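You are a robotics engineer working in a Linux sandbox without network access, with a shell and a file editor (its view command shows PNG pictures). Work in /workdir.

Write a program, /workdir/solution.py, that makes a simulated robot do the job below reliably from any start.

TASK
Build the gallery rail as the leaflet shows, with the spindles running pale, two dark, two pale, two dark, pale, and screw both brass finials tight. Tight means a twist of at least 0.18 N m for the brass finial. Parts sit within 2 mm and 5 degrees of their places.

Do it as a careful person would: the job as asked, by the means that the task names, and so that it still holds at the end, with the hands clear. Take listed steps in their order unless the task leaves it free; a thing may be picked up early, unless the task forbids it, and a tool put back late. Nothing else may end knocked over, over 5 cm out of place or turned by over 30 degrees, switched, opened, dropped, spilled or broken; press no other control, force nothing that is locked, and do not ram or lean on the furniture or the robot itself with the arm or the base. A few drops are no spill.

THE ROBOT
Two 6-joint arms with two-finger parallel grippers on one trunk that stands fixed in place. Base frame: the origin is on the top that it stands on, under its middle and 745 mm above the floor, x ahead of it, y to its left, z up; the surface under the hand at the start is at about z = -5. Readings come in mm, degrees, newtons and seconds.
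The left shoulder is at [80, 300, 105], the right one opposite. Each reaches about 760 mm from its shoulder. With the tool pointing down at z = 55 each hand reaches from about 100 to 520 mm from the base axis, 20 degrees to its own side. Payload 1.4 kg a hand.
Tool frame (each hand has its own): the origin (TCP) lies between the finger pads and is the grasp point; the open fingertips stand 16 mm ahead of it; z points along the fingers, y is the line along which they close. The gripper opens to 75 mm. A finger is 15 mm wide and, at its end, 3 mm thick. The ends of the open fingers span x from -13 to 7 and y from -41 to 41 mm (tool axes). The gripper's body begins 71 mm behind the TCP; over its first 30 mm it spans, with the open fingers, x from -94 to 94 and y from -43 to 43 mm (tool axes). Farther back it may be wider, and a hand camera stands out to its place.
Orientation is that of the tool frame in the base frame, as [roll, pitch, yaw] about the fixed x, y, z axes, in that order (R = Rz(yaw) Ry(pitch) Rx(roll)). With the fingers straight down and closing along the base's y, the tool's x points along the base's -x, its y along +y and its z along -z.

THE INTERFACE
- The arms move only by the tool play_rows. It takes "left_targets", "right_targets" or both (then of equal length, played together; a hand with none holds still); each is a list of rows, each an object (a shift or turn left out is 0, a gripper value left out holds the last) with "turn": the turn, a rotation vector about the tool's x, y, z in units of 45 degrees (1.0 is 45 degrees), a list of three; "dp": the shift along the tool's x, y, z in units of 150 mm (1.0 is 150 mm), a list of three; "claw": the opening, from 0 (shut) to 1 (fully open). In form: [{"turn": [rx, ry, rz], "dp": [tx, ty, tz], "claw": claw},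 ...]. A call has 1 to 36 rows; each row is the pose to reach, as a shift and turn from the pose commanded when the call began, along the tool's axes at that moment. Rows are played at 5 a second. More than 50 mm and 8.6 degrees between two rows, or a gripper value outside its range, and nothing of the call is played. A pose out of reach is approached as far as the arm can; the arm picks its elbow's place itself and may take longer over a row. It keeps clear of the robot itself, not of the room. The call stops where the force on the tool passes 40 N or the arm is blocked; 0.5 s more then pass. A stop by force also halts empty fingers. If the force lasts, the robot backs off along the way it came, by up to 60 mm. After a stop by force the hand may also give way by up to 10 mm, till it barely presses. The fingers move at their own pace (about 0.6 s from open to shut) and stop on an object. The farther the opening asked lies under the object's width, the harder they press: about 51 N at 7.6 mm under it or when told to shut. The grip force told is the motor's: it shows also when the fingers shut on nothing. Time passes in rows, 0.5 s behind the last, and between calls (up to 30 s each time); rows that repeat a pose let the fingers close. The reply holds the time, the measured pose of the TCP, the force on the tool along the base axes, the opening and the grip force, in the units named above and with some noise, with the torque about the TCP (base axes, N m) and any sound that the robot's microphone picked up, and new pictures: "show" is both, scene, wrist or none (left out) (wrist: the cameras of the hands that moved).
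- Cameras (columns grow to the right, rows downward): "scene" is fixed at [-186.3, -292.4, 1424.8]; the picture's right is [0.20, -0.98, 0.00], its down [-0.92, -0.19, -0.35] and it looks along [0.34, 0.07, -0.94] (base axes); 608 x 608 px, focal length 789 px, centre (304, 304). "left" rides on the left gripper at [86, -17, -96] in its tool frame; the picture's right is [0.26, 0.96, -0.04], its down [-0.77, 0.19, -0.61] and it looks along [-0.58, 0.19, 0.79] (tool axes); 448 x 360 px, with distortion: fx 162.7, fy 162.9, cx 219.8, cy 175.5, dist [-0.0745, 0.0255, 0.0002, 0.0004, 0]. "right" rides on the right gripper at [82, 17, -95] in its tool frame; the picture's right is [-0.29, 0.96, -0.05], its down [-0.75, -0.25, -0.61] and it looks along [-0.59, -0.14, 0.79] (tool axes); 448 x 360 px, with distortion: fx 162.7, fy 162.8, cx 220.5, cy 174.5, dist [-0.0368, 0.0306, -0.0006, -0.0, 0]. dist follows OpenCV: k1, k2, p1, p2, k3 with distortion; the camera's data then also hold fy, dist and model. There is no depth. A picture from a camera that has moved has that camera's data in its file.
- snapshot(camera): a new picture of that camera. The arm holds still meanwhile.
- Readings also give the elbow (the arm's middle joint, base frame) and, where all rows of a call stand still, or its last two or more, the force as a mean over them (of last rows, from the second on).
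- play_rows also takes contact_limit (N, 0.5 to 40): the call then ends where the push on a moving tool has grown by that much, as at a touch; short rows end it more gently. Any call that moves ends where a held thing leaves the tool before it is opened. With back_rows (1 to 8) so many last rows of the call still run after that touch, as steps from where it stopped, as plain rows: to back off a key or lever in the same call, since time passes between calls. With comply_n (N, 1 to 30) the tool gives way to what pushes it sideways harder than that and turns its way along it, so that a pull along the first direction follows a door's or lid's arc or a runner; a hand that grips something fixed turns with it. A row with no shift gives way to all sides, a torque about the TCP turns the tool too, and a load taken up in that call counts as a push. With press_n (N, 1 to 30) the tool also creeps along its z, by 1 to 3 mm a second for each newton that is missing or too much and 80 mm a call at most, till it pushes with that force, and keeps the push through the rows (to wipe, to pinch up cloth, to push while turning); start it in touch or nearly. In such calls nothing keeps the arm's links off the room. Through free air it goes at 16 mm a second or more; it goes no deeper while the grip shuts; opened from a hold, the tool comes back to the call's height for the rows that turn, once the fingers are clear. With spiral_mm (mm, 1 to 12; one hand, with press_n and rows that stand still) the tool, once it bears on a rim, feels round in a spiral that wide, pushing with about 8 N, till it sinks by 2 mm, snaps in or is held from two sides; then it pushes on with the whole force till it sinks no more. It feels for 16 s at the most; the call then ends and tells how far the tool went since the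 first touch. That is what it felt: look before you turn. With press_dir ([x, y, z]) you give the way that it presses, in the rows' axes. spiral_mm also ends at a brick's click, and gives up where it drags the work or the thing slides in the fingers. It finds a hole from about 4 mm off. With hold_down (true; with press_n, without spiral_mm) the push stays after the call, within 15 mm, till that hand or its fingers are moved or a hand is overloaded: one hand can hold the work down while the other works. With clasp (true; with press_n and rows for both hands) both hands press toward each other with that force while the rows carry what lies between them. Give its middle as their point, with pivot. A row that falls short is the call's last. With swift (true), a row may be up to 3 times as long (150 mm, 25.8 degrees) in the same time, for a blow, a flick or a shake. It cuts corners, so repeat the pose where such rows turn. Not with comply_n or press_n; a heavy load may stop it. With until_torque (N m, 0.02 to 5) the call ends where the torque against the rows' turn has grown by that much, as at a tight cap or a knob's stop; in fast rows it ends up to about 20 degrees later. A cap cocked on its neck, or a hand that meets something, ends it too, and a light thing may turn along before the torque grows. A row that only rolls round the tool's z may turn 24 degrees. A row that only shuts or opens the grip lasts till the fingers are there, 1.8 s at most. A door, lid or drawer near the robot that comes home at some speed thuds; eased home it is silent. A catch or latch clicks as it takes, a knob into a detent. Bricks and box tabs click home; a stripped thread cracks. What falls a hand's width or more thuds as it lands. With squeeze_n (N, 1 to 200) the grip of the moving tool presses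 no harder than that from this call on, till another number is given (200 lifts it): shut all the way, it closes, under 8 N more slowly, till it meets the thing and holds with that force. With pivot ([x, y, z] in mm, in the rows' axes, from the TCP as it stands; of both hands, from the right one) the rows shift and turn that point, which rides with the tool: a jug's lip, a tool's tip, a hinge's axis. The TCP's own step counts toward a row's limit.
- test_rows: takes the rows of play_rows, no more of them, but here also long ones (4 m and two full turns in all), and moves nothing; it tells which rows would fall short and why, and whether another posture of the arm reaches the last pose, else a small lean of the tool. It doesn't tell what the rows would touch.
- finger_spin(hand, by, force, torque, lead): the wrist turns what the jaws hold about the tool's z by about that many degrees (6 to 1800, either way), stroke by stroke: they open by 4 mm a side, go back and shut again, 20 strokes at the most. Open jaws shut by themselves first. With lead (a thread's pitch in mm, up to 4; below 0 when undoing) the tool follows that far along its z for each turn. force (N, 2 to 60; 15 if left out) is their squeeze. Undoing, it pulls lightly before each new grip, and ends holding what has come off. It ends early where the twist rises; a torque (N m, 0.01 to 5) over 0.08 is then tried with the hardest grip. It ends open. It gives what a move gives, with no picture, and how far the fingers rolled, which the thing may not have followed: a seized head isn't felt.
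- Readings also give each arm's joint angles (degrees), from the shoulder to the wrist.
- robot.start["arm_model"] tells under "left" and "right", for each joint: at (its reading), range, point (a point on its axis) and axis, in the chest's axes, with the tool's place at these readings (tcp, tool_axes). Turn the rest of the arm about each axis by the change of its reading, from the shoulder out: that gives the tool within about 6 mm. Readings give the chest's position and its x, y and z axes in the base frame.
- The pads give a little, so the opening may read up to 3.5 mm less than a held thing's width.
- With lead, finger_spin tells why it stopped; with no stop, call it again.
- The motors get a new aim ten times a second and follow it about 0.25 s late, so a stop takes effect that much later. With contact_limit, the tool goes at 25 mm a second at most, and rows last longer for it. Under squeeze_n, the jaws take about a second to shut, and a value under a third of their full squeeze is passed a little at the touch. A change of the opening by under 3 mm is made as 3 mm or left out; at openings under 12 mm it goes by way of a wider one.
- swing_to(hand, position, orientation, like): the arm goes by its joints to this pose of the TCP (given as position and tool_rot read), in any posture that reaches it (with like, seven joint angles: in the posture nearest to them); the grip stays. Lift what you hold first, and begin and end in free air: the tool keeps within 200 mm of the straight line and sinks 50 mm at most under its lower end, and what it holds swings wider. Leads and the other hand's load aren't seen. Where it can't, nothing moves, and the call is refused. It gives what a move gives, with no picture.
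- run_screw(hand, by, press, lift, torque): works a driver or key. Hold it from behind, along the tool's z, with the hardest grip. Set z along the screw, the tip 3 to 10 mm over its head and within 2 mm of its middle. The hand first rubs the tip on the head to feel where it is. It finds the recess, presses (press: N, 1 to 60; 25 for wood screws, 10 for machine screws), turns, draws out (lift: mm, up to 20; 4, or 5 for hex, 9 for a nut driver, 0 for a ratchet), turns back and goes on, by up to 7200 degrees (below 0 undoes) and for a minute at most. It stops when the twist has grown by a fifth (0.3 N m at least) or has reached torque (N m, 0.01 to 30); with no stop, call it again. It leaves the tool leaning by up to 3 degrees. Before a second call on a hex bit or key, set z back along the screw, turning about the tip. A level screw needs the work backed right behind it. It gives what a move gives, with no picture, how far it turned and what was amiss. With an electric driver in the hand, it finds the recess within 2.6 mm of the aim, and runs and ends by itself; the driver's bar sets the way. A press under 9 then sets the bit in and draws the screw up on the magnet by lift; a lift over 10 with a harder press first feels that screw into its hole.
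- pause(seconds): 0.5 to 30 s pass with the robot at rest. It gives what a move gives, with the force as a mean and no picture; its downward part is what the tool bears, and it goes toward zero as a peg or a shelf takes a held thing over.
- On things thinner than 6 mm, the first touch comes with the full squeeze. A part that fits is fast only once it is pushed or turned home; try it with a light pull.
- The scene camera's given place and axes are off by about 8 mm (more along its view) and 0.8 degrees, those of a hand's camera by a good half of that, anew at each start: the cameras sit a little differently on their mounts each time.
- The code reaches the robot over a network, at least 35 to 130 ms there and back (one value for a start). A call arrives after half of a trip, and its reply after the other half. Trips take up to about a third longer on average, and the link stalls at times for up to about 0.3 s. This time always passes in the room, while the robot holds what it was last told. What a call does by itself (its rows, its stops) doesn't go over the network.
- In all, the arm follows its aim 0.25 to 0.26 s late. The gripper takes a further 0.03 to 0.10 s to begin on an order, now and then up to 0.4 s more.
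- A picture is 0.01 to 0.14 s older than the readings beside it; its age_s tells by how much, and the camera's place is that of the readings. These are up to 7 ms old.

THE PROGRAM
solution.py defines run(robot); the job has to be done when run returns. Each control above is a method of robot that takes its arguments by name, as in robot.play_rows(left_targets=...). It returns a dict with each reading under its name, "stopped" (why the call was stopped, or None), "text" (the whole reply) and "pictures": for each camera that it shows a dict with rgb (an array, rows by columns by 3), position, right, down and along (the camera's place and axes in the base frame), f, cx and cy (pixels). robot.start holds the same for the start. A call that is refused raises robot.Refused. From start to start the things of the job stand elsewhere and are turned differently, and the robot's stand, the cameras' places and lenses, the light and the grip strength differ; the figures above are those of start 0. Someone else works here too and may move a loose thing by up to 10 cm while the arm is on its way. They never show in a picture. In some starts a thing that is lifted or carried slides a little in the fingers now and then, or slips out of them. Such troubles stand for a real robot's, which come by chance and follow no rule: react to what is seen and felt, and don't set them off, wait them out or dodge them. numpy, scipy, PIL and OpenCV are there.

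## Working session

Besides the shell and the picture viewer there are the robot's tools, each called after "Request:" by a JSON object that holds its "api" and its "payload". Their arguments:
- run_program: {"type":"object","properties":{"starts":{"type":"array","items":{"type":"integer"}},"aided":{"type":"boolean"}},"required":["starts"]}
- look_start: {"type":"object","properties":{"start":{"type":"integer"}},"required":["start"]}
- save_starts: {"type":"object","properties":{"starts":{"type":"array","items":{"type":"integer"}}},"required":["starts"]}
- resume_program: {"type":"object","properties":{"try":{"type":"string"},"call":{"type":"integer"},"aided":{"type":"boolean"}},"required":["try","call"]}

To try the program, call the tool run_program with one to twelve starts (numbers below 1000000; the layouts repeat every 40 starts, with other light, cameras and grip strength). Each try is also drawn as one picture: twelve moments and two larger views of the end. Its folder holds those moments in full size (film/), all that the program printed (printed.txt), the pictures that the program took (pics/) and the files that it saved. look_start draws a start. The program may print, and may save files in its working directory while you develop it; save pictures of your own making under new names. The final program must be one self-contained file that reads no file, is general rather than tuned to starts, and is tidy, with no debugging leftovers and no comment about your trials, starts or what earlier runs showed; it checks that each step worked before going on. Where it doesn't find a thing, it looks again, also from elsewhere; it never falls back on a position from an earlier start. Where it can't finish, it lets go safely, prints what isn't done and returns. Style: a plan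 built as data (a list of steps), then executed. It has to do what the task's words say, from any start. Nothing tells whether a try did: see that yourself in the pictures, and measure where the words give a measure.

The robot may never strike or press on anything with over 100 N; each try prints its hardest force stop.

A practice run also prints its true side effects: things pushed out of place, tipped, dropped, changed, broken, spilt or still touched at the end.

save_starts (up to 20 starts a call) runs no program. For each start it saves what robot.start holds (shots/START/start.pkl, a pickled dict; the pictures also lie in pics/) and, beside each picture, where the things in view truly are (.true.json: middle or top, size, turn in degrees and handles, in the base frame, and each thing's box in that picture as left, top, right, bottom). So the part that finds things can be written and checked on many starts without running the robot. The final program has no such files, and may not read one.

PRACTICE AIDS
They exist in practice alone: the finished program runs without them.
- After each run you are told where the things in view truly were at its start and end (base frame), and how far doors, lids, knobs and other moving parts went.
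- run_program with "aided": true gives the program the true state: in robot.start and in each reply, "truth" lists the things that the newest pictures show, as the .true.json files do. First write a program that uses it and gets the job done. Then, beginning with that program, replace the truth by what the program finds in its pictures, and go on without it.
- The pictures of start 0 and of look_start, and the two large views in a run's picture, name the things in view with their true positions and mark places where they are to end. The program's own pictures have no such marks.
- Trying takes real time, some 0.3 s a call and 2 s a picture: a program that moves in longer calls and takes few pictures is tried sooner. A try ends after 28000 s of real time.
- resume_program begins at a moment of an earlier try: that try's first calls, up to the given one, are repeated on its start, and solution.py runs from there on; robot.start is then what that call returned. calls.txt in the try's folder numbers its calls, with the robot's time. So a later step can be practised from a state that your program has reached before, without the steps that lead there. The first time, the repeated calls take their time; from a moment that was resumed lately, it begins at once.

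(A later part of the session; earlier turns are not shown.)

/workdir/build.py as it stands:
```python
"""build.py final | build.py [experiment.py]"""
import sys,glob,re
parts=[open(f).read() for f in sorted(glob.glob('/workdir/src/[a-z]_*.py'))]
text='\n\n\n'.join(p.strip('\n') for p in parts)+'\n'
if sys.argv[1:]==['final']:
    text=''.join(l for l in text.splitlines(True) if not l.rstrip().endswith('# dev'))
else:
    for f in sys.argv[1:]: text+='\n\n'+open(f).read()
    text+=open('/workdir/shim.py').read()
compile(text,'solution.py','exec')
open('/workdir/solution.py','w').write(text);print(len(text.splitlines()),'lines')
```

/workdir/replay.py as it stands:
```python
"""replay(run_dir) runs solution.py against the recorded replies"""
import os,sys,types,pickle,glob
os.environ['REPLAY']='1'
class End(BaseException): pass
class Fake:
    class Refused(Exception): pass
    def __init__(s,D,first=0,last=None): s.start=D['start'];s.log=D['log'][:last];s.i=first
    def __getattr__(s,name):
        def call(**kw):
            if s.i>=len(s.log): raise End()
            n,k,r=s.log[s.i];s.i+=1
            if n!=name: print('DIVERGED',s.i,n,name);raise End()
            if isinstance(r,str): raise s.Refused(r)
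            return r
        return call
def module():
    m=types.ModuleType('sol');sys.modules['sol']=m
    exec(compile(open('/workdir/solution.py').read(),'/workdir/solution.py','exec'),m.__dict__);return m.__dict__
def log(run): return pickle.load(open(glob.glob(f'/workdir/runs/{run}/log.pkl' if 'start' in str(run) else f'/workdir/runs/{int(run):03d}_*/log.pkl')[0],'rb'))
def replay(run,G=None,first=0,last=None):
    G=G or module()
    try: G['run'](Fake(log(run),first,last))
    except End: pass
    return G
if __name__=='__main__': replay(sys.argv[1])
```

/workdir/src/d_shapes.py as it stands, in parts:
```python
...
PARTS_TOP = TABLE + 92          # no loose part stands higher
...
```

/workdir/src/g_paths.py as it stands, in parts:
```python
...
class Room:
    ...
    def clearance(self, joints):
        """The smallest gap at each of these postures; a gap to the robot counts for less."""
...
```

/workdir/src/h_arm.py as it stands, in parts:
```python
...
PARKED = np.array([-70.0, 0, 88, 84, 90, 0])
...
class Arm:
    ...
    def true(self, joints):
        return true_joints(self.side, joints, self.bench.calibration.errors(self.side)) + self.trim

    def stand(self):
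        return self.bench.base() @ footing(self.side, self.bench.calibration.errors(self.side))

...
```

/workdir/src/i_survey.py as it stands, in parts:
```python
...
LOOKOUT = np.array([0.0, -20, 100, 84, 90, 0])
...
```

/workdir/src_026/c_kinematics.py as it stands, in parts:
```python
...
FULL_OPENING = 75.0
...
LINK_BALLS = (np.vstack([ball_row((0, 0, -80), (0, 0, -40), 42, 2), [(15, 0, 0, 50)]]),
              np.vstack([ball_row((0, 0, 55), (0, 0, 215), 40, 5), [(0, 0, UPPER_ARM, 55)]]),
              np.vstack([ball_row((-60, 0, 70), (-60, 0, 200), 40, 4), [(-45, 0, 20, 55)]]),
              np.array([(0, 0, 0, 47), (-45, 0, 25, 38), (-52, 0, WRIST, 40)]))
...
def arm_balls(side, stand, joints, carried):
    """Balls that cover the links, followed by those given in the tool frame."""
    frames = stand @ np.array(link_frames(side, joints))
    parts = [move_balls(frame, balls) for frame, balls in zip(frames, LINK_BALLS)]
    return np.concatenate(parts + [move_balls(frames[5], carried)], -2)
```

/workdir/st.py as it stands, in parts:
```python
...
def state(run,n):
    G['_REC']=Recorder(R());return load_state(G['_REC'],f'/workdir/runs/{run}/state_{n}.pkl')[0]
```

```bash
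cd /workdir && cat src/k_sight.py src/l_skills.py
```

```text
# ----------------------------------------------------------------------------- keeping an eye on things

IN_HAND = looseness((0.8, 1, 2), (1.5, 1.5, 1.5))
HELD_SHARE, HOVER = 0.45, 5.0


def sight_resting(bench, views, thing):
    """Refines where a thing rests; tells whether it is there at all."""
    prior = {RAIL: looseness((0.5, 0.3, 1.5), (0.5, 4, 1.5)),
             FINIAL: looseness((0.5, 0.5, 8), (4, 4, 1))}.get(thing.shape, looseness((0.5, 0.5, 6), (3.5, 3.5, 1)))
    level = flat([*thing.middle()[:2], TABLE, heading(thing.frame)])
    stance = inverse(level) @ thing.frame
    found = best_fit(views, thing.shape, level, prior, bench.but(thing), stance, starts=10)
    trace("sight", thing.shape.name, found.matched, found.share, difference(level, found.frame))  # dev
    if found.share > thing.least_share():
        thing.frame = found.frame @ stance
    return found.share > thing.least_share()


def height(shape, frame, seat):
    """How far the higher end of a thing at this pose is above a seat."""
    tips = HANDLING[shape].tips
    return (place(frame, tips) - place(seat, tips))[:, 2].max()


def sight_seated(bench, views, thing, seat):
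    """Tells whether a thing shows in or over a seat, and notes at what height."""
    prior = looseness((1.5, 1.5, 0.3) if thing.shape is RAIL else 1, (0.7, 0.7, 6))
    found = best_fit(views, thing.shape, shift(UP) @ seat, prior, bench.but(thing, *bench.all_of(ROD)), starts=10)
    above = height(thing.shape, found.frame, seat)
    trace("seated?", thing.shape.name, found.matched, found.share, above, difference(seat, found.frame), true_place(bench, thing.shape, seat))  # dev
    if found.share > thing.least_share():
        thing.frame = seat if above < 3.5 else found.frame
    return found.share > thing.least_share()


def steadied(bench, view, near):
    """The view, set right across its line of sight by the rod and the post near a point."""
    spot, spread = shift(near), 0.5 if view.anchored else 2.0
    frame, prior = spot, looseness(0.02, spread) + steadfast(near - view.eye)
    for thing in bench.all_of(POST) + bench.all_of(ROD):
        if norm((origin(thing.frame) - near)[:2]) < 30 and not thing.doubtful:
            covers = bench.but(thing, *bench.all_of(ROD, BOARD)) + bench.loads()
            found = fit([view], thing.shape, frame, prior, covers + [Thing(BOARD, shift(-2 * UP))], stance=inverse(spot) @ thing.frame)
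            trace("steadied", view.arm.name, view.anchored, thing.shape.name, found.matched, found.share, origin(found.frame) - near)  # dev
            if found.matched > 7 and found.share > 0.6:
                frame, prior, spread = found.frame, prior + found.information, 0.5
    view.frame, view.slack = spot @ inverse(frame) @ view.frame, spread * view.focal / norm(near - view.eye)
    return view


def pictures_of_work(arm):
    """A picture from the hand, and one from the other hand if that is watching."""
    views = [steadied(arm.bench, arm.look(), origin(arm.load_frame() if arm.held else arm.tool()))]
    if arm.other.watched is None:
        views[0].slack = 0.01
    else:
        views.append(steadied(arm.bench, arm.other.look(), arm.other.watched))
    return views


def sight_held(arm, afresh=False):
    """Refines how the held thing sits in the fingers, and looks further if it may have slid in them."""
    views, shape = pictures_of_work(arm), arm.held.shape
    tool, covers = arm.tool(views[0].joints), arm.bench.but(*arm.bench.all_of(ROD))
    unseen = steadfast(place(arm.grip, [shape.middle])[0] - arm.field.eye) * (len(views) == 1)
    found = fit(views, shape, tool, IN_HAND + unseen, covers, stance=arm.first_grip)
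    if found.in_sight > 10 and (afresh or found.share < 0.7):
        slipped = looseness((2, 10 if shape is FINIAL else 4, 2.5), (15 if shape is RAIL and len(views) > 1 else 5, 1.5, 5))
        other = best_fit(views, shape, tool, slipped + unseen / 40, covers, arm.first_grip)
        trace("   afresh", found.matched, found.share, "->", other.matched, other.share, difference(tool, other.frame))  # dev
        if other.share > max(HELD_SHARE, found.share + (-0.04 if afresh and len(views) > 1 else 0.15)):
            arm.first_grip, found = inverse(tool) @ other.frame @ arm.first_grip, replace(other, frame=tool)
    if found.share > HELD_SHARE:
        arm.grip = inverse(tool) @ found.frame @ arm.first_grip
    trace("in hand", [int(view.anchored) for view in views], found.matched, found.share, difference(tool, found.frame), true_place(arm.bench, shape, arm.load_frame()))  # dev
    return found.share > HELD_SHARE or found.in_sight <= 10


def watch(arm, seat, mouth):
    """Has the other hand watch the held thing go to its seat, from a side that tells most and is new."""
    bench, watcher, shape = arm.bench, arm.other, arm.held.shape
    hovering, tool = shift((mouth + HOVER) * UP) @ seat, seat @ inverse(arm.grip)
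    stations = np.array([hovering @ inverse(arm.grip), tool, tool @ shift(-STAND_OFF * UP)])
    bodies = arm_balls(arm.side, arm.stand(), arm.true(arm.posture(stations)), arm.balls())
    room, choices = watcher.room(FULL_OPENING, alone=False), []
    room.robot = np.vstack([room.robot, bodies[bodies[..., 3] > 8]])
    balls = np.vstack([bodies[0], move_balls(bench.base(), TRUNK_BALLS)])
    own_eye, last_eye = origin(stations[0] @ arm.field.frame), origin(watcher.tool() @ watcher.field.frame)
    for tip, distances in itertools.product(place(hovering, HANDLING[shape].tips), ((150, 240), (240, 420))):
        postures, tools, eyes = viewpoints(watcher, room, tip - mouth / 4 * UP, distances, 40, 8000)
        probes = place(hovering, shape.inside)
        probes = np.vstack([probes[np.argsort(norm(probes - tip))[:30]], np.linspace(tip, tip - (mouth + 2) * 0.7 * UP, 10)])
        merit = share_in_sight(watcher, tools, probes, bench.but(*bench.all_of(ROD)), balls) ** 2 / norm(eyes - tip)
        merit *= 0.1 + np.minimum(board_in_sight(watcher, tools, balls), 0.4)
        merit *= norm(np.cross(unit(eyes - tip), X if shape is RAIL else unit(own_eye - tip))) ** 2 * (1.5 - unit(eyes - tip)[:, 2])
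        if watcher.watched is not None:
            merit *= np.minimum(angle_between(eyes - tip, last_eye - tip), 40)
        choices += [(value, posture, tip) for value, posture in zip(merit, postures) if value > 0]
    for _, posture, tip in sorted(choices, key=lambda choice: -choice[0])[:40:13]:
        with suppress(Trouble):
            watcher.travel(posture, FULL_OPENING, alone=False)
            watcher.watched = tip
            trace("watch", len(choices), origin(watcher.tool() @ watcher.field.frame) - tip, own_eye - tip)  # dev
            return


def paleness(bench, views, spindles):
    """How much brighter than the middle of them each spindle shows, as a logarithm; NaN if it is out of sight."""
    totals, counts = np.zeros((2, len(spindles)))
    for view in views:
        levels = np.full(len(spindles), np.nan)
        for number, spindle in enumerate(spindles):
            points = place(spindle.frame, np.arange(28, 74, 3)[:, None] * UP)
            points = points[~view.hidden(points, bench.but(spindle))]
            if len(points) >= 4:
                levels[number] = np.log(max(np.median(view.look_up(view.rgb[..., 0], view.project(points))), 1))
        shown = np.isfinite(levels)
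        if shown.sum() > len(spindles) / 2:
            totals[shown] += levels[shown] - (levels[shown].min() + levels[shown].max()) / 2
            counts += shown
    return np.where(counts > 0, totals / np.maximum(counts, 1), np.nan)


def tell_colours(bench, views=()):
    """Labels half of the spindles as pale and half as dark; gives the pictures that it went by."""
    spindles, views = bench.all_of(SPINDLE), list(views)
    for _ in range(5):
        levels = paleness(bench, views, spindles)
        dark, pale = np.split(np.sort(levels), 2)
        trace("paleness", levels)  # dev
        if len(views) >= 2 and np.isfinite(levels).all() and pale[0] - dark[-1] > 0.2:
            for spindle, level in zip(spindles, levels):
                spindle.label = "pale" if level >= pale[0] else "dark"
            return views
        views.append(close_view(bench, spindles, views))
    raise Trouble("the pale and the dark spindles cannot be told apart")

# ----------------------------------------------------------------------------- taking and putting

PECKS = np.vstack([np.zeros((4, 3)), 1.4 * circle(4), 2.4 * circle(8)[1::2]])


def best_tool(arm, thing, site, grip):
    """The tool pose that suits the arm best among those for this hold."""
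    costs = access(arm, thing, site, grip[None], leeway=4)[:, 0]
    if not np.isfinite(costs.min()):
        raise Trouble(f"the {arm.name} hand cannot get there with the {thing.shape.name}")
    tools = site.frame @ thing.shape.twins @ grip
    return tools[(costs + effort(arm.joints, arm.posture(tools)) / 600).argmin()]


def widest_opening(arm, thing, tool):
    """How far the fingers may open around the thing without touching its neighbours."""
    postures = arm.true(arm.posture(tool @ shift(np.linspace(0, -STAND_OFF, 5)[:, None] * UP)))
    openings = span(thing.shape, inverse(thing.frame) @ tool) + np.array([24, 19, 15, FINGER_PLAY])
    gaps = [min(arm.room(opening, without=[thing]).clearance(postures).min(), 6) for opening in openings]
    return openings[np.argmax(gaps + openings / 5)]


def back_off(arm, opening, distance=STAND_OFF):
    arm.relax()
    arm.held = None
    arm.fingers(opening)
    arm.line(arm.tool() @ shift(-distance * UP), 0.3, partly=True)


def take(arm, thing, grip, exact):
    """Grips a thing with this hold and lifts it clear."""
    bench, site, name = arm.bench, site_of(thing), thing.shape.name
    tool = best_tool(arm, thing, site, grip)
    opening, grip, views = widest_opening(arm, thing, tool), inverse(thing.frame) @ tool, []
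    arm.travel(arm.posture(tool @ shift(-STAND_OFF * UP)), opening)
    thing.doubtful = True
    for distance in (22, 0):
        views.append(arm.look())
        if not sight_resting(bench, views, thing):
            arm.line(tool @ shift(-STAND_OFF * UP), partly=True)
            raise Trouble(f"the {name} does not show where it was")
        tool, views[-1].slack = thing.frame @ grip, 2.0
        if arm.line(tool @ shift(-distance * UP), 0.25, contact_limit=10):
            break
    else:
        arm.settle(tool, 1.0, 2)
    if norm(origin(arm.tool()) - origin(tool)) > 6:
        back_off(arm, opening)
        raise Trouble(f"the hand met something on its way to the {name}")
    arm.fingers(0)
    trace("gripped", arm.opening, difference(tool, arm.tool()), true_place(bench, thing.shape, thing.frame))  # dev
    excess = arm.opening - HANDLING[thing.shape].width
    if excess < -4 or exact and excess > 3:
        back_off(arm, opening)
        raise Trouble(f"the fingers did not close squarely on the {name}")
    arm.grip = arm.first_grip = nudged(AS_IS, difference(arm.tool(), tool) * (0, 1, 0, 1, 0, 1)) @ inverse(grip)
    arm.held = thing
    bench.things.remove(thing)
    arm.line(shift(site.rise * UP) @ arm.tool(), 0.25, partly=True)


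def aim(arm, frame, tries=4):
    """Brings the held thing to a pose, by eye; tells whether it showed well."""
    tips = HANDLING[arm.held.shape].tips
    for _ in range(tries):
        arm.line(frame @ inverse(arm.grip), 0.25)
        shows = sight_held(arm)
        misses = place(arm.load_frame(), tips) - place(frame, tips)
        trace("aim", misses.ravel(), rotation_vector(arm.load_frame() @ inverse(frame)))  # dev
        if norm(misses[:, :2]).max() < 0.5 + 0.2 * len(tips):
            break
    return shows


def above(arm, seat):
    return height(arm.held.shape, arm.load_frame(), seat)


def size_up(arm, seat, site, watched):
    """Holds the thing over its seat and sees how it sits in the fingers, if need be with the other hand's help."""
    arm.line(shift(site.rise * UP) @ seat @ inverse(arm.grip), 0.25)
    if watched or not sight_held(arm, afresh=True):
        watch(arm, seat, site.mouths[0])
        if not sight_held(arm, afresh=True):
            raise Trouble(f"the {arm.held.shape.name} does not show in the fingers as it should")
    posture = arm.posture(seat @ inverse(arm.grip))
    if not in_range(posture, -6) or arm.room().clearance(arm.true(posture[None])) < -6:
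        raise Trouble(f"the {arm.held.shape.name} has slid too far in the fingers")


def enter(arm, seat, site):
    """Gets the held thing started in its hole or on its rod, by pecking at the spot."""
    shape, mouth = arm.held.shape, site.mouths[0]
    for number, offset in enumerate(PECKS):
        size_up(arm, seat, site, number in (2, 5, 9) or number == 0 and shape is not SPINDLE)
        aim(arm, shift(offset + (mouth + HOVER) * UP) @ seat, 6 if shape is RAIL else 4)
        arm.sink(above(arm, seat) - mouth + min(16, 2.2 * mouth), 9)
        shows = sight_held(arm)
        trace("PECK", number, above(arm, seat) - mouth, arm.reading("contact_force"))  # dev
        if shows and above(arm, seat) < mouth - min(8, mouth / 2):
            return
        arm.relax()
    raise Trouble(f"the {shape.name} does not find its way in")


def press_home(arm, seat):
    """Takes a thing that has entered down to its seat, stirring it if it catches, and harder if it has stuck before."""
    if above(arm, seat) > 40:
        arm.line(shift(24 * UP) @ seat @ inverse(arm.grip), 0.1, contact_limit=12)
        aim(arm, shift(22 * UP) @ seat, 3)
    for force, stir in ((12, 0), (12, 3), (26, 4))[:2 + arm.held.misfits]:
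        arm.sink(above(arm, seat) + 1.3 * force - 4, force, stir)
        shows = sight_held(arm)
        trace("PRESS", force, above(arm, seat), arm.reading("contact_force"))  # dev
        if above(arm, seat) < 3 or not shows:
            return
        arm.relax()


def put(arm, site):
    """Carries the held thing to a site, lets go of it there, and looks whether it stays."""
    bench, thing = arm.bench, arm.held
    seat = best_tool(arm, thing, site, inverse(arm.grip)) @ arm.grip
    arm.travel(arm.posture(shift(site.rise * UP) @ seat @ inverse(arm.grip)))
    if site.mouths:
        enter(arm, seat, site)
        press_home(arm, seat)
    else:
        arm.line(shift(8 * UP) @ seat @ inverse(arm.grip), 0.25)
        arm.sink(above(arm, seat) + 6, 9)
    thing.frame = arm.load_frame()
    bench.things.append(thing)
    back_off(arm, arm.opening + FINGER_PLAY + 2)
    if site.mouths:
        stays = sight_seated(bench, pictures_of_work(arm), thing, seat) and thing.frame is seat
    else:
        stays = sight_resting(bench, [arm.look()], thing)
    if not stays:
        thing.misfits += 1
        raise Trouble(f"the {thing.shape.name} does not show where it was put")
    thing.doubtful = False


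def carry(arm, thing, grip, site):
    take(arm, thing, grip, exact=bool(site.mouths))
    put(arm, site)


def bring(bench, thing, goal):
    """Takes a thing to a site, by way of other places where one grip does not do."""
    for _ in range(4):
        arm, grip, site = route(bench, thing, options(bench, thing, site_of(thing)), goal)
        carry(arm, thing, grip, site)
        if site is goal:
            return
    raise Trouble(f"the {thing.shape.name} gets no nearer to its place")
```

```bash
cd /workdir && cat src/m_screwing.py src/n_recovery.py src/o_plan.py; cat st.py tr; cat shim.py | head -120
```

```text
# ----------------------------------------------------------------------------- screwing

SNUG, TIGHT = 0.15, 0.38        # twists in N m
FULL_THREAD = 360 * (ROD_TOP - LEAD_IN - POST_HEIGHT - RAIL_THICKNESS) / PITCH
WAYS_IN = np.array([(0, 0, -50), (-35, 0, -30), (35, 0, -30), (-45, 0, -12), (55, 0, -12)])


@dataclass
class Turner:
    """A hand that turns a finial on its rod, stroke by stroke."""
    arm: Arm
    finial: Thing
    grip: np.ndarray
    angles: np.ndarray          # the headings along one stroke that screws it down

    def tools(self, angles):
        return shift(origin(self.finial.frame)) @ turn(UP, angles) @ self.grip

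    def angle(self):
        return (heading(self.arm.tool() @ inverse(self.grip)) - self.angles.mean() + 180) % 360 - 180 + self.angles.mean()

    def swing(self, angle, speed=1.0, **options):
        return self.arm.follow(self.arm.posture(self.tools(np.linspace(self.angle(), angle, 50))), speed, **options)

    def way_in(self):
        """The heading at which the open hand gets around the finial best, and the pose to start from."""
        angles = self.angles[::2]
        tools = self.tools(angles)[:, None, None] @ shift(np.linspace(0.25, 1, 4)[:, None] * WAYS_IN[:, None])
        postures = self.arm.posture(tools)
        gaps = self.arm.room(60).clearance(self.arm.true(postures.reshape(-1, 6))).reshape(postures.shape[:-1])
        merit = np.minimum(gaps, 14).min(-1) - strain(postures).max(-1) - 100 * ~in_range(postures).all(-1)
        angle, way = np.unravel_index((merit - WAYS_IN[:, 2] / 15).argmax(), merit.shape)
        return angles[angle], tools[angle, way, -1]

    def stroke(self, start, end, speed, twist):
        """Grips at one heading and turns toward another; gives how far, and whether that twist ended it."""
        self.swing(start, opening=42)
        self.arm.fingers(0)
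        if abs(self.arm.opening - HANDLING[FINIAL].width) > 4:
            self.finial.doubtful = True
            raise Trouble("the finial is not between the fingers")
        before = self.angle()
        stopped = self.swing(end, speed, until_torque=twist)
        turned = before - self.angle()
        trace("stroke", turned, bool(stopped), self.arm.reading("torque"), self.arm.reading("contact_force"), self.arm.opening)  # dev
        self.arm.fingers(42)
        return turned, "torque" in (stopped or "")

    def screw_down(self):
        """Turns until the finial stands firm against the full twist."""
        finial, first, twist, idle = self.finial, self.angles[0], SNUG, 0
        while finial.turned < 2 * FULL_THREAD and idle < 4:
            turned, snug = self.stroke(first, self.angles[-1], 1.0, twist)
            if snug or finial.turned > 1.1 * FULL_THREAD:
                further, firm = self.stroke(first, self.angles[:13][-1], 0.25, TIGHT)
                if firm:
                    finial.turned += turned
                    return
                turned, twist = turned + further, min(twist + 0.05, TIGHT)
            finial.turned, idle = finial.turned + turned, (idle + 1) * (turned < 10)
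            finial.frame = shift([*origin(finial.frame)[:2], ROD_TOP - LEAD_IN - PITCH * min(finial.turned, FULL_THREAD) / 360])
        finial.turned, finial.doubtful = 0.0, True
        raise Trouble("the finial does not get tight")


def best_turner(bench, finial):
    """The hand and hold that make the longest strokes while leaning least."""
    angles, choices = np.arange(360, -360, -5.0), []
    for arm, lean in itertools.product(bench.arms, (0, -12, 12, -25, 25, -40, 40, -60)):
        turner = Turner(arm, finial, hold(BARREL, lean, 3), angles)
        postures = arm.posture(turner.tools(angles))
        good = in_range(postures, 3)
        if good.any():
            good[good] = arm.room(42, without=[finial]).clearance(arm.true(postures[good])) > 4
        for run in ndimage.find_objects(ndimage.label(good)[0]):
            choices.append((len(angles[run][:41]) / (1 + abs(lean) / 25), replace(turner, angles=angles[run])))
    merit, turner = max(choices, key=lambda choice: choice[0], default=(0, None))
    if merit < 2:
        raise Trouble("no hand has room to turn the finial")
    trace("turner", turner.arm.name, merit, turner.grip[2, 2], turner.angles[[0, -1]])  # dev
    return turner


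def tighten(bench, seat):
    fit_part(bench, FINIAL, seat)
    finial = occupant(bench, FINIAL, seat)
    turner = best_turner(bench, finial)
    arm, (angle, outside) = turner.arm, turner.way_in()
    arm.travel(arm.posture(outside), 60)
    arm.look()
    try:
        if arm.line(turner.tools(angle), 0.25, contact_limit=10):
            raise Trouble("the hand met something on its way to the finial")
        arm.look()
        arm.settle(turner.tools(angle), 1.0, 2)
        turner.screw_down()
    finally:
        arm.relax()
        arm.fingers(42)
        turner.swing(angle)
        arm.line(outside, 0.3, partly=True, opening=60)
    trace("tightened", finial.turned, arm.look() and true_place(bench, FINIAL, shift(-6 * UP) @ seat.frame))  # dev
    if finial.turned < FULL_THREAD - 500:
        raise Trouble("the finial binds before it is down")

# ----------------------------------------------------------------------------- putting things right

def propped(shape, tilt):
    """A stance with the thing's axis tilted and its lowest corner on the table."""
    corners = place(turn(Y, tilt), np.vstack(shape.pieces))
    return shift((-corners[:, 0].mean(), 0, -corners[:, 2].min())) @ turn(Y, tilt)


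def set_down(arm):
    """Puts what the hand holds on a free part of the table, as near to a stance of its own as the grip allows."""
    thing = arm.held
    thing.frame = arm.load_frame()
    arm.relax()
    arm.line(shift(site_of(thing).rise * UP) @ arm.tool(), 0.25, partly=True)
    for stance in thing.shape.stances + [propped(thing.shape, tilt) for tilt in (70, 50, 25)]:
        sites = table_sites(arm.bench, thing, [stance], 40)
        costs = [access(arm, thing, site, inverse(arm.grip)[None]).min() for site in sites]
        if np.isfinite(costs).any():
            with suppress(Trouble):
                put(arm, sites[np.argmin(costs)])
        if not arm.held:
            return
    raise Trouble(f"there is no place to put the {thing.shape.name} down")


def block_sites(bench):
    return [Site(block.frame @ shift(hole), (SPINDLE_TENON,)) for block in bench.all_of(SPINDLE_BLOCK) for hole in BLOCK_HOLES]


def refind(bench, views, thing):
    """Where a thing that is not among the known ones lies: around its last place, else anywhere."""
    found = find(bench, views, [thing.shape], thing.middle())
    found = found or find(bench, views + sweep(bench) + [overview(bench)], [thing.shape])
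    if not found:
        raise Trouble(f"the {thing.shape.name} is nowhere to be seen")
    return found.frame


def follow_block(bench, views):
    """Finds the spindle block again, and with it the spindles that stand in it."""
    block, = bench.all_of(SPINDLE_BLOCK)
    riders = [block] + [each for each in (occupant(bench, SPINDLE, site) for site in block_sites(bench)) if each]
    with bench.imagined(without=riders):
        frames = refind(bench, views, block) @ SPINDLE_BLOCK.twins
    move = frames[norm(difference(block.frame, frames)[:, :3]).argmin()] @ inverse(block.frame)
    for thing in riders:
        thing.frame = move @ thing.frame


def hunt(bench, thing):
    """Looks for a thing that may not be where it is thought to be."""
    def niches(sites):
        return [site for site in sites if norm((origin(site.frame) - origin(thing.frame))[:2]) < 15]

    before, views = thing.middle(), []
    in_block = thing.shape is SPINDLE and niches(block_sites(bench))
    if not in_block and not niches(SEATS[thing.shape]):
        thing.frame = shift((min(before[2], TABLE + 40) - before[2]) * UP) @ thing.frame
    for _ in range(2):
        views.append(close_view(bench, [thing], views))
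    if in_block:
        follow_block(bench, list(views))
    places = niches(SEATS[thing.shape] + block_sites(bench) * (thing.shape is SPINDLE))
    if not any(sight_seated(bench, views, thing, site.frame) for site in places):
        with bench.imagined(without=[thing]):
            thing.frame = refind(bench, views, thing)
    thing.doubtful, thing.false_alarms = False, (thing.false_alarms + 1) * (norm(thing.middle() - before) < 6)
    trace("hunted", thing.shape.name, thing.middle() - before, true_place(bench, thing.shape, thing.frame))  # dev


def recover(bench):
    """Empties the hands and looks for everything whose place is in doubt."""
    for arm in bench.arms:
        if arm.held:
            set_down(arm)
    for thing in [thing for thing in bench.things if thing.doubtful]:
        hunt(bench, thing)

# ----------------------------------------------------------------------------- the plan

PATTERN = ("pale", "dark", "dark", "pale", "pale", "dark", "dark", "pale")
ATTEMPTS = 7


def lay_finials_ready(bench):
    """Moves finials out from where the finished rail would bar the way to them."""
    for finial in bench.all_of(FINIAL):
        now = options(bench, finial, site_of(finial))
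        with bench.imagined(added=[Thing(GALLERY, AS_IS)]):
            if options(bench, finial, site_of(finial)).min() <= now.min() + 3:
                continue
            arm, grip, site = route(bench, finial, now, SEATS[FINIAL][0], direct=False)
        carry(arm, finial, grip, site)


def fit_part(bench, shape, seat, label=""):
    """Sees to it that a part of this kind sits in the seat."""
    part = occupant(bench, shape, seat)
    if part and part.label != label:
        bring(bench, part, next(site for site in block_sites(bench) if not occupant(bench, shape, site)))
    elif part:
        if height(shape, part.frame, seat.frame) > 1:
            bring(bench, part, seat)
        return
    fitted = [occupant(bench, shape, each) for each in SEATS[shape]]
    spare = [thing for thing in bench.all_of(shape) if thing.label == label
             and (thing not in fitted or shape is SPINDLE and PATTERN[fitted.index(thing)] != label)]
    there = options(bench, spare[0], seat)
    others = [options(bench, spare[0], each) for each, thing in zip(SEATS[shape], fitted) if each is not seat and not thing
              and shape is not SPINDLE]

    def cost(thing):
        here = options(bench, thing, site_of(thing)) + thing.wear
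        ways = [min((here + goal).min(), here.min() + goal.min() + REGRIP, 99) for goal in [there] + others]
        return ways[0] - 0.9 * sum(ways[1:])

    bring(bench, min(spare, key=cost), seat)


def check_row(bench, steps):
    """Looks at posts and spindles together, and does over what is not as it should be."""
    for step in steps:
        step.action(bench, *step.arguments)
    views = tell_colours(bench)
    for thing in bench.all_of(SPINDLE):
        seat = thing.frame
        thing.doubtful = not (sight_seated(bench, views, thing, seat) and thing.frame is seat)
    recover(bench)
    for step in steps:
        step.action(bench, *step.arguments)


def clear_hands(bench):
    for arm in sorted(bench.arms, key=lambda arm: arm.watched is None):
        arm.park()


@dataclass
class Step:
    text: str
    action: Callable
    arguments: tuple = ()


def make_plan():
    ends = ("left", "right")
    row = [Step(f"set the {end} post on its rod", fit_part, (POST, seat)) for end, seat in zip(ends, SEATS[POST])]
    row += [Step(f"stand a {colour} spindle in hole {number + 1}", fit_part, (SPINDLE, SEATS[SPINDLE][number], colour))
            for number, colour in enumerate(PATTERN)]
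    return [Step("find the board", survey_board),
            Step("find the parts", survey_parts),
            Step("tell the pale spindles from the dark ones", tell_colours),
            Step("lay the finials within reach", lay_finials_ready),
            *row,
            Step("check the row", check_row, (row,)),
            Step("lay the top rail on", fit_part, (RAIL, SEATS[RAIL][0])),
            *(Step(f"put the {end} finial on its rod", fit_part, (FINIAL, seat)) for end, seat in zip(ends, SEATS[FINIAL])),
            *(Step(f"screw the {end} finial tight", tighten, (seat,)) for end, seat in zip(ends, SEATS[FINIAL])),
            Step("take the hands clear", clear_hands)]


def succeeds(bench, step):
    for _ in range(ATTEMPTS):
        try:
            recover(bench)
            step.action(bench, *step.arguments)
            save_state(bench, step.text)  # dev
            return True
        except Trouble as trouble:
            print(f"Trying to {step.text}: {trouble}.")
            save_state(bench, f"TROUBLE {trouble}")  # dev
    return False


def give_up(bench):
    """Lets go of everything as gently as it can."""
    for arm in bench.arms:
        with suppress(Trouble):
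            if arm.held:
                set_down(arm)
        with suppress(Trouble):
            if arm.held:
                arm.sink(origin(arm.tool())[2] - TABLE, 9)
                back_off(arm, arm.opening + FINGER_PLAY)
    with suppress(Trouble):
        clear_hands(bench)


def execute(bench, plan):
    for number, step in enumerate(plan):
        bench.step = step.text  # dev
        if not succeeds(bench, step):
            give_up(bench)
            print("Not done: " + "; ".join(step.text for step in plan[number:]) + ".")
            return
    print("The gallery rail is built and both finials are tight.")


def run(robot):
    execute(Bench(robot), make_plan())
"""from st import *; b=state('028_start3',78)"""
from dev import *
import replay,types,sys,time
G=replay.module();globals().update({k:v for k,v in G.items() if k!='__name__'})
class Stop(Exception): pass
class R:
    start=None
    class Refused(Exception): pass
    def __getattr__(s,n):
        def f(**k): raise Stop(n)
        return f
def state(run,n):
    G['_REC']=Recorder(R());return load_state(G['_REC'],f'/workdir/runs/{run}/state_{n}.pkl')[0]
#!/bin/bash
# tr run first last [grep pattern] [width]
awk -v a=$2 -v b=$3 '{n=substr($1,2)+0} n>=a && n<=b' /workdir/runs/$1/trace.txt | grep -E "${4:-.}" | grep -vE "${NOT:-t board|   \?}" | sed -E 's/ +/ /g; s/\[ /[/g; s/ \]/]/g; s/([0-9]\.[0-9])[0-9]( |\])/\1\2/3g; s/^\[([0-9]+) [0-9]+s\]/\1/' | cut -c1-${5:-150}

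# ---- development harness (not part of the final program)
import re, types, pickle, time, traceback, os
np.set_printoptions(suppress=True, linewidth=220, precision=2)
_T0 = time.time(); _REC = _START = None; VIEWS = []
def trace(*a):
    f = lambda x: round(float(x), 2) if isinstance(x, (float, np.floating)) else [f(y) for y in x] if isinstance(x, (list, tuple)) else x
    line = f"[{_REC.count if _REC else 0} {_REC.clock if _REC else 0:.0f}s] " + " ".join(str(f(x)) for x in a)
    if os.environ.get('REPLAY'): print(line, flush=True)
    else: open('trace.txt', 'a').write(line + "\n")
def seen(view):
    if os.environ.get('KEEP'): VIEWS.append(view)
class Recorder:
    def __init__(s, robot):
        s.robot, s.start, s.Refused, s.log, s.count, s.clock, s.truth = robot, robot.start, robot.Refused, [], 0, 0, {}
    def __getattr__(s, name):
        def call(**kw):
            try: r = getattr(s.robot, name)(**kw)
            except s.Refused as e:
                s.log.append((name, kw, str(e))); raise
            s.log.append((name, kw, r)); s.count += 1; s.clock = r.get('clock', s.clock)
            if r.get('truth') is not None and r.get('pictures'): s.truth = r['truth']
            return r
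        return call
def truth_of(bench, name):
    out = []
    for t in _REC.truth or []:
        if name in t['name'] and ('block' in name or 'block' not in t['name']):
            out.append((place(bench.base(), [t['centre']])[0], t['tilt'], t['yaw']))
    return out
def report(reply, arm):
    for l in reply['text'].splitlines():
        if not re.match(r'(left|right)_|clock|chest|truth|taken', l) and not any(w in l for w in ('joints allow', 'as was asked', 'torque grew')): trace('REPLY', l[:200])
def true_place(bench, shape, frame):
    m = origin(frame @ shift(shape.middle))
    t = min(truth_of(bench, {'rail': 'top rail'}.get(shape.name, shape.name)), key=lambda t: norm(t[0] - m), default=None)
    return 'T?' if t is None else f'T{np.round(t[0] - m, 1)}{t[1]}'
SHAPES = {k: v for k, v in list(globals().items()) if isinstance(v, Shape)}
def save_state(bench, tag, extra=None):
    nm = {id(v): k for k, v in SHAPES.items()}; c = bench.calibration
    th = lambda t: (nm[id(t.shape)], {k: v for k, v in t.__dict__.items() if k != 'shape'})
    st = dict(things=[th(t) for t in bench.things], arms=[(a.trim, a.held and th(a.held), a.grip, a.command, a.first_grip) for a in bench.arms], extra=extra,
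              cal={k: v for k, v in c.__dict__.items() if k != 'sightings'}, sightings=[tuple(x.__dict__.values()) for x in c.sightings],
              reply={k: v for k, v in bench.reply.items() if k != 'pictures'}, count=_REC.count, random=RANDOM.bit_generator.state,
              start=_START or _REC.start, scene=bench.scene and (bench.scene.picture, bench.scene.frame, bench.scene.blind),
              other={k: v for k, v in bench.__dict__.items() if k not in ('scene', 'robot', 'reply', 'arms', 'calibration', 'things', 'views')})
    if not os.environ.get('REPLAY'): pickle.dump(st, open(f'state_{_REC.count}.pkl', 'wb'))
    trace('STATE', tag)
def load_state(robot, path):
    st = pickle.load(open(path, 'rb')); b = Bench.__new__(Bench); b.robot, b.reply = types.SimpleNamespace(start=st['start']), st['start']; b.__dict__.update(st['other']); b.views = []
    def th(t):
        x = Thing(SHAPES[t[0]], None); x.__dict__.update(t[1]); return x
    b.arms = [Arm(b, n) for n in SIDES]; b.things = [th(t) for t in st['things']]; b.robot, b.reply = robot, st['reply']
    global _START
    _START = st['start']; b.scene = View(*st['scene'][:2]); b.scene.blind = st['scene'][2]
    for a, (trim, held, grip, cmd, fg) in zip(b.arms, st['arms']): a.trim, a.held, a.grip, a.command, a.first_grip = trim, held and th(held), grip, cmd, fg
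    b.calibration = Calibration(None); b.calibration.__dict__.update(st['cal']); b.calibration.sightings = [Sighting(*x) for x in st['sightings']]
    RANDOM.bit_generator.state = st['random']; _REC.count = st['count']
    return b, st['extra']
FITS = []; _fit = fit; _View = View.__init__
def _view_init(s, picture, *a, **k): _View(s, picture, *a, **k); s.picture = picture; s.call = _REC.count if _REC else 0
View.__init__ = _view_init
def fit(views, shape, guess, prior, others, reaches=(4, 3, 2, 2), stance=AS_IS, start=np.zeros(6)):
    r = _fit(views, shape, guess, prior, others, reaches, stance, start); nm = {id(v): k for k, v in SHAPES.items()}
    if _REC and not os.environ.get('REPLAY') and reaches != (4, 3, 3, 2):
        FITS.append(dict(call=_REC.count, views=[(v.picture, v.frame, np.packbits(v.blind), v.call, v.slack) for v in views], shape=nm.get(id(shape)), guess=guess, prior=prior,
                         others=[(nm.get(id(t.shape)), t.frame) for t in others], reaches=reaches, stance=stance, frame=r.frame, matched=r.matched, share=r.share))
    return r
_run = run
def run(robot):
    global _REC
    _REC = Recorder(robot)
    try: _run(_REC)
    except Exception as e: trace(traceback.format_exc()); print('CRASH', repr(e)[:200])
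    finally:
        trace('real', round(time.time() - _T0), 'cpu', round(time.process_time()))
        if not os.environ.get('REPLAY'): pickle.dump(dict(start=robot.start, log=_REC.log, fits=FITS), open('log.pkl', 'wb'))
```

```bash
cd /workdir && ls runs/028_start3 | head -30 && ./tr 028_start3 40 200 | head -50 && cat > t13.py <<'E'
from st import *
b=state('028_start3',78)
print(b.calibration.values[:4], b.floor)
for arm in b.arms:
    room=replace(arm.room(FULL_OPENING), floor=PARTS_TOP)
    for j in (LOOKOUT, PARKED, np.array([20,30,90,60,90,0.])):
        balls=arm_balls(arm.side,arm.stand(),arm.true(j),room.carried)[len(LINK_BALLS[0]):]
        g=balls[:,2]-balls[:,3]-PARTS_TOP
        print(arm.name,room.clearance(arm.true(j[None])),g.argmin(),g.min())
E
python t13.py
```

```text
calls.txt
film
film.png
log.pkl
pics
printed.txt
solution.py
state_103.pkl
state_138.pkl
state_163.pkl
state_190.pkl
state_213.pkl
state_240.pkl
state_42.pkl
state_78.pkl
trace.txt
42 calibration [386.1 -251.93 28.96 -51.5] [6, 9]
42 sketch leaflet 8.21 [601.26 -165.8 0.9]
42 sketch post block 11.67 [713.81 -457.5 0.9]
42 STATE find the board
42 candidate rail 14.81 [534.44 -174.5 0.9]
45 candidate rail 9.67 [592.51 -256.5 1.0]
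45 candidate rail 9.73 [512.82 -143.0 1.0]
49 found rail [543.31 -175.89 9.0] 1.0 T[4.1 0.2 -2.1]0
49 candidate spindle block 11.39 [199.43 -0.7 1.0]
53 found spindle block [198.95 -1.18 12.7] 1.0 T[10.3 8.5 -1.8]0
53 candidate finial 13.97 [322.43 -298.4 0.7]
58 found finial [320. -296.6 13.5] 0.0 T[11.2 3.9 -1.5]90
58 candidate post 9.58 [461.58 -614.9 0.5]
58 candidate finial 8.98 [320.86 -530.6 0.5]
58 candidate finial 8.5 [577.96 -647.61 0.5]
58 candidate post 7.12 [707.27 -933.6 0.5]
78 STATE TROUBLE a post is still missing
78 candidate finial 5.0 [325.14 -534.79 0.9]
78 candidate post 4.36 [462.71 -616.3 0.9]
78 candidate post 3.61 [575.85 -650.9 0.9]
78 candidate finial 3.26 [661.91 152.1 0.9]
103 STATE TROUBLE a post is still missing
103 candidate finial 5.0 [328.95 -534.84 0.7]
103 candidate post 4.68 [463.6 -614.81 0.7]
103 candidate finial 3.55 [659.74 152.5 0.7]
111 candidate finial 4.97 [620.45 209.2 0.7]
138 STATE TROUBLE a post is still missing
138 candidate finial 5.0 [325.8 -535.1 0.84]
138 candidate finial 4.55 [461.62 -614.0 0.8]
138 candidate post 3.67 [577.35 -651.1 0.8]
138 candidate finial 3.34 [662.84 152.9 0.8]
163 STATE TROUBLE a post is still missing
163 candidate finial 5.0 [326.22 -533.6 0.9]
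163 candidate finial 4.52 [459.24 -614.9 0.9]
163 candidate finial 3.54 [575.42 -649.2 0.9]
163 candidate finial 3.44 [661.04 155.7 0.9]
190 STATE TROUBLE a post is still missing
190 candidate finial 5.0 [327. -536. 0.98]
190 candidate post 4.58 [462.59 -615.5 0.9]
190 candidate finial 3.6 [569.72 -649.14 0.9]
190 candidate finial 3.37 [662.98 152.8 0.9]
[ 385.97 -252.13   28.9   -51.61] 64.0
left [23.27] 0 24.212565069574055
left [27.51] 0 27.508563313268354
left [-85.23] 52 -85.2272112920228
right [23.03] 0 23.03071078128049
right [26.32] 0 26.319466138249368
right [-83.03] 52 -83.03101525395087
```

```bash
cd /workdir && cat replay.py rv.py ed.py mkresume.py; ./tr 028_start7 40 130 | head -40
```

```text
"""replay(run_dir) runs solution.py against the recorded replies"""
import os,sys,types,pickle,glob
os.environ['REPLAY']='1'
class End(BaseException): pass
class Fake:
    class Refused(Exception): pass
    def __init__(s,D,first=0,last=None): s.start=D['start'];s.log=D['log'][:last];s.i=first
    def __getattr__(s,name):
        def call(**kw):
            if s.i>=len(s.log): raise End()
            n,k,r=s.log[s.i];s.i+=1
            if n!=name: print('DIVERGED',s.i,n,name);raise End()
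            if isinstance(r,str): raise s.Refused(r)
            return r
        return call
def module():
    m=types.ModuleType('sol');sys.modules['sol']=m
    exec(compile(open('/workdir/solution.py').read(),'/workdir/solution.py','exec'),m.__dict__);return m.__dict__
def log(run): return pickle.load(open(glob.glob(f'/workdir/runs/{run}/log.pkl' if 'start' in str(run) else f'/workdir/runs/{int(run):03d}_*/log.pkl')[0],'rb'))
def replay(run,G=None,first=0,last=None):
    G=G or module()
    try: G['run'](Fake(log(run),first,last))
    except End: pass
    return G
if __name__=='__main__': replay(sys.argv[1])
"""rv.py run first last [scale] [half] [shape] [view index]: draw the recorded fits between those calls"""
from dev import *
import replay,sys
globals().update({k:v for k,v in mods().items() if k!='__name__'})
def views_of(f):
    out=[]
    for p,F,b,c,*s in f['views']:
        v=View(p,F);v.blind=np.unpackbits(b)[:v.blind.size].reshape(v.blind.shape);out.append(v);v.slack=(s+[.01])[0]
    return out
def others_of(f): return [Thing(globals()[n],F) for n,F in f['others'] if n]
def refit(f,**k):
    a=dict(views=views_of(f),shape=globals()[f['shape']],guess=f['guess'],prior=f['prior'],others=others_of(f),reaches=f['reaches'],stance=f['stance']);a.update(k);return fit(**a)
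if __name__=='__main__':
    A=sys.argv+['']*8
    run,a,b=A[1],int(A[2]),int(A[3]);s=float(A[4] or 3);half=int(A[5] or 70)
    ims=[];lab=[]
    for f in replay.log(run)['fits']:
        if a<=f['call']<=b and f['shape'] and (f['shape']==A[6] if A[6] else f['shape']!='BOARD_TOP'):
            sh=globals()[f['shape']];F=f['frame']@f['stance'];c=place(F,[sh.middle])[0]
            ims.append(overlay(views_of(f)[int(A[7] or -1)],[(sh,F),(BOARD_TOP,AS_IS)],s,(c,half) if half else None,others=others_of(f)));lab.append(f"{f['call']} {sh.name} {f['matched']} {f['share']:.2f}")
    n=int(1500//ims[0].width);rows=max(1,int(1000//ims[0].height));k=max(1,-(-len(ims)//(rows*n)));sheet(ims[::k],min(n,len(ims)),labels=lab[::k])
def sub(f,*pairs):
    import glob
    f=f if '.' in f else glob.glob(f'/workdir/src/{f}_*.py')[0]
    s=open(f).read()
    for a,b in zip(pairs[::2],pairs[1::2]):
        if isinstance(a,tuple):
            i=s.index(a[0]);j=s.index(a[1],i+1) if a[1] else len(s);s=s[:i]+b+s[j:];continue
        assert s.count(a)==1,(f,a,s.count(a)); s=s.replace(a,b)
    open(f,'w').write(s)
"""mkresume.py 026_start9 123 [extra exp files]: builds a solution that goes on from that saved state"""
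import sys,os
open('/workdir/exp/r.py','w').write(f'''def run(robot):
    bench, _ = load_state(robot, '/workdir/runs/{sys.argv[1]}/state_{sys.argv[2]}.pkl')
    plan = make_plan()
    execute(bench, plan[[s.text for s in plan].index(bench.step):])
''')
os.system('cd /workdir; python build.py exp/r.py '+' '.join(sys.argv[3:]))
42 calibration [285.82 -128.37 25.2 -97.0] [8, 8]
42 sketch leaflet 7.04 [516.31 -201.6 -2.7]
42 sketch post block 6.62 [363.52 -438.6 -2.7]
42 STATE find the board
42 candidate rail 16.2 [463.18 -124.86 -2.7]
46 found rail [463.09 -124.76 5.0] 1.0 T[-2. 9.7 -1.1]0
46 candidate spindle block 10.47 [417.99 229.4 -2.9]
51 found spindle block [418.15 232.27 9.2] 1.0 T[-1.8 8.7 -1.2]0
51 candidate finial 12.96 [203.92 -242.8 -2.7]
56 found finial [205. -241.29 10.25] 0.0 T[0.3 11.1 -1.2]90
56 candidate post 11.11 [449.25 -487.4 -2.7]
62 found post [446.16 -492.98 9.3] 0.0 T[-7.6 13. -1.3]90
62 candidate post 10.35 [219.35 -379.7 -2.6]
66 found post [219.02 -378.09 35.9] 1.0 T[0.4 12.1 -1.9]0
66 candidate finial 5.35 [278.66 -852.7 -2.6]
70 candidate finial 5.93 [385.61 -855.8 -2.6]
74 candidate finial 5.34 [231.92 -847.2 -2.6]
78 candidate finial 4.26 [613.81 -891.2 -2.6]
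98 STATE TROUBLE a finial is still missing
98 candidate finial 3.09 [495.47 596. -2.3]
102 candidate finial 3.45 [425.58 607.2 -2.3]
106 candidate finial 4.1 [505.4 673.58 -2.35]
114 candidate finial 4.68 [269.4 -840.05 -2.4]
```

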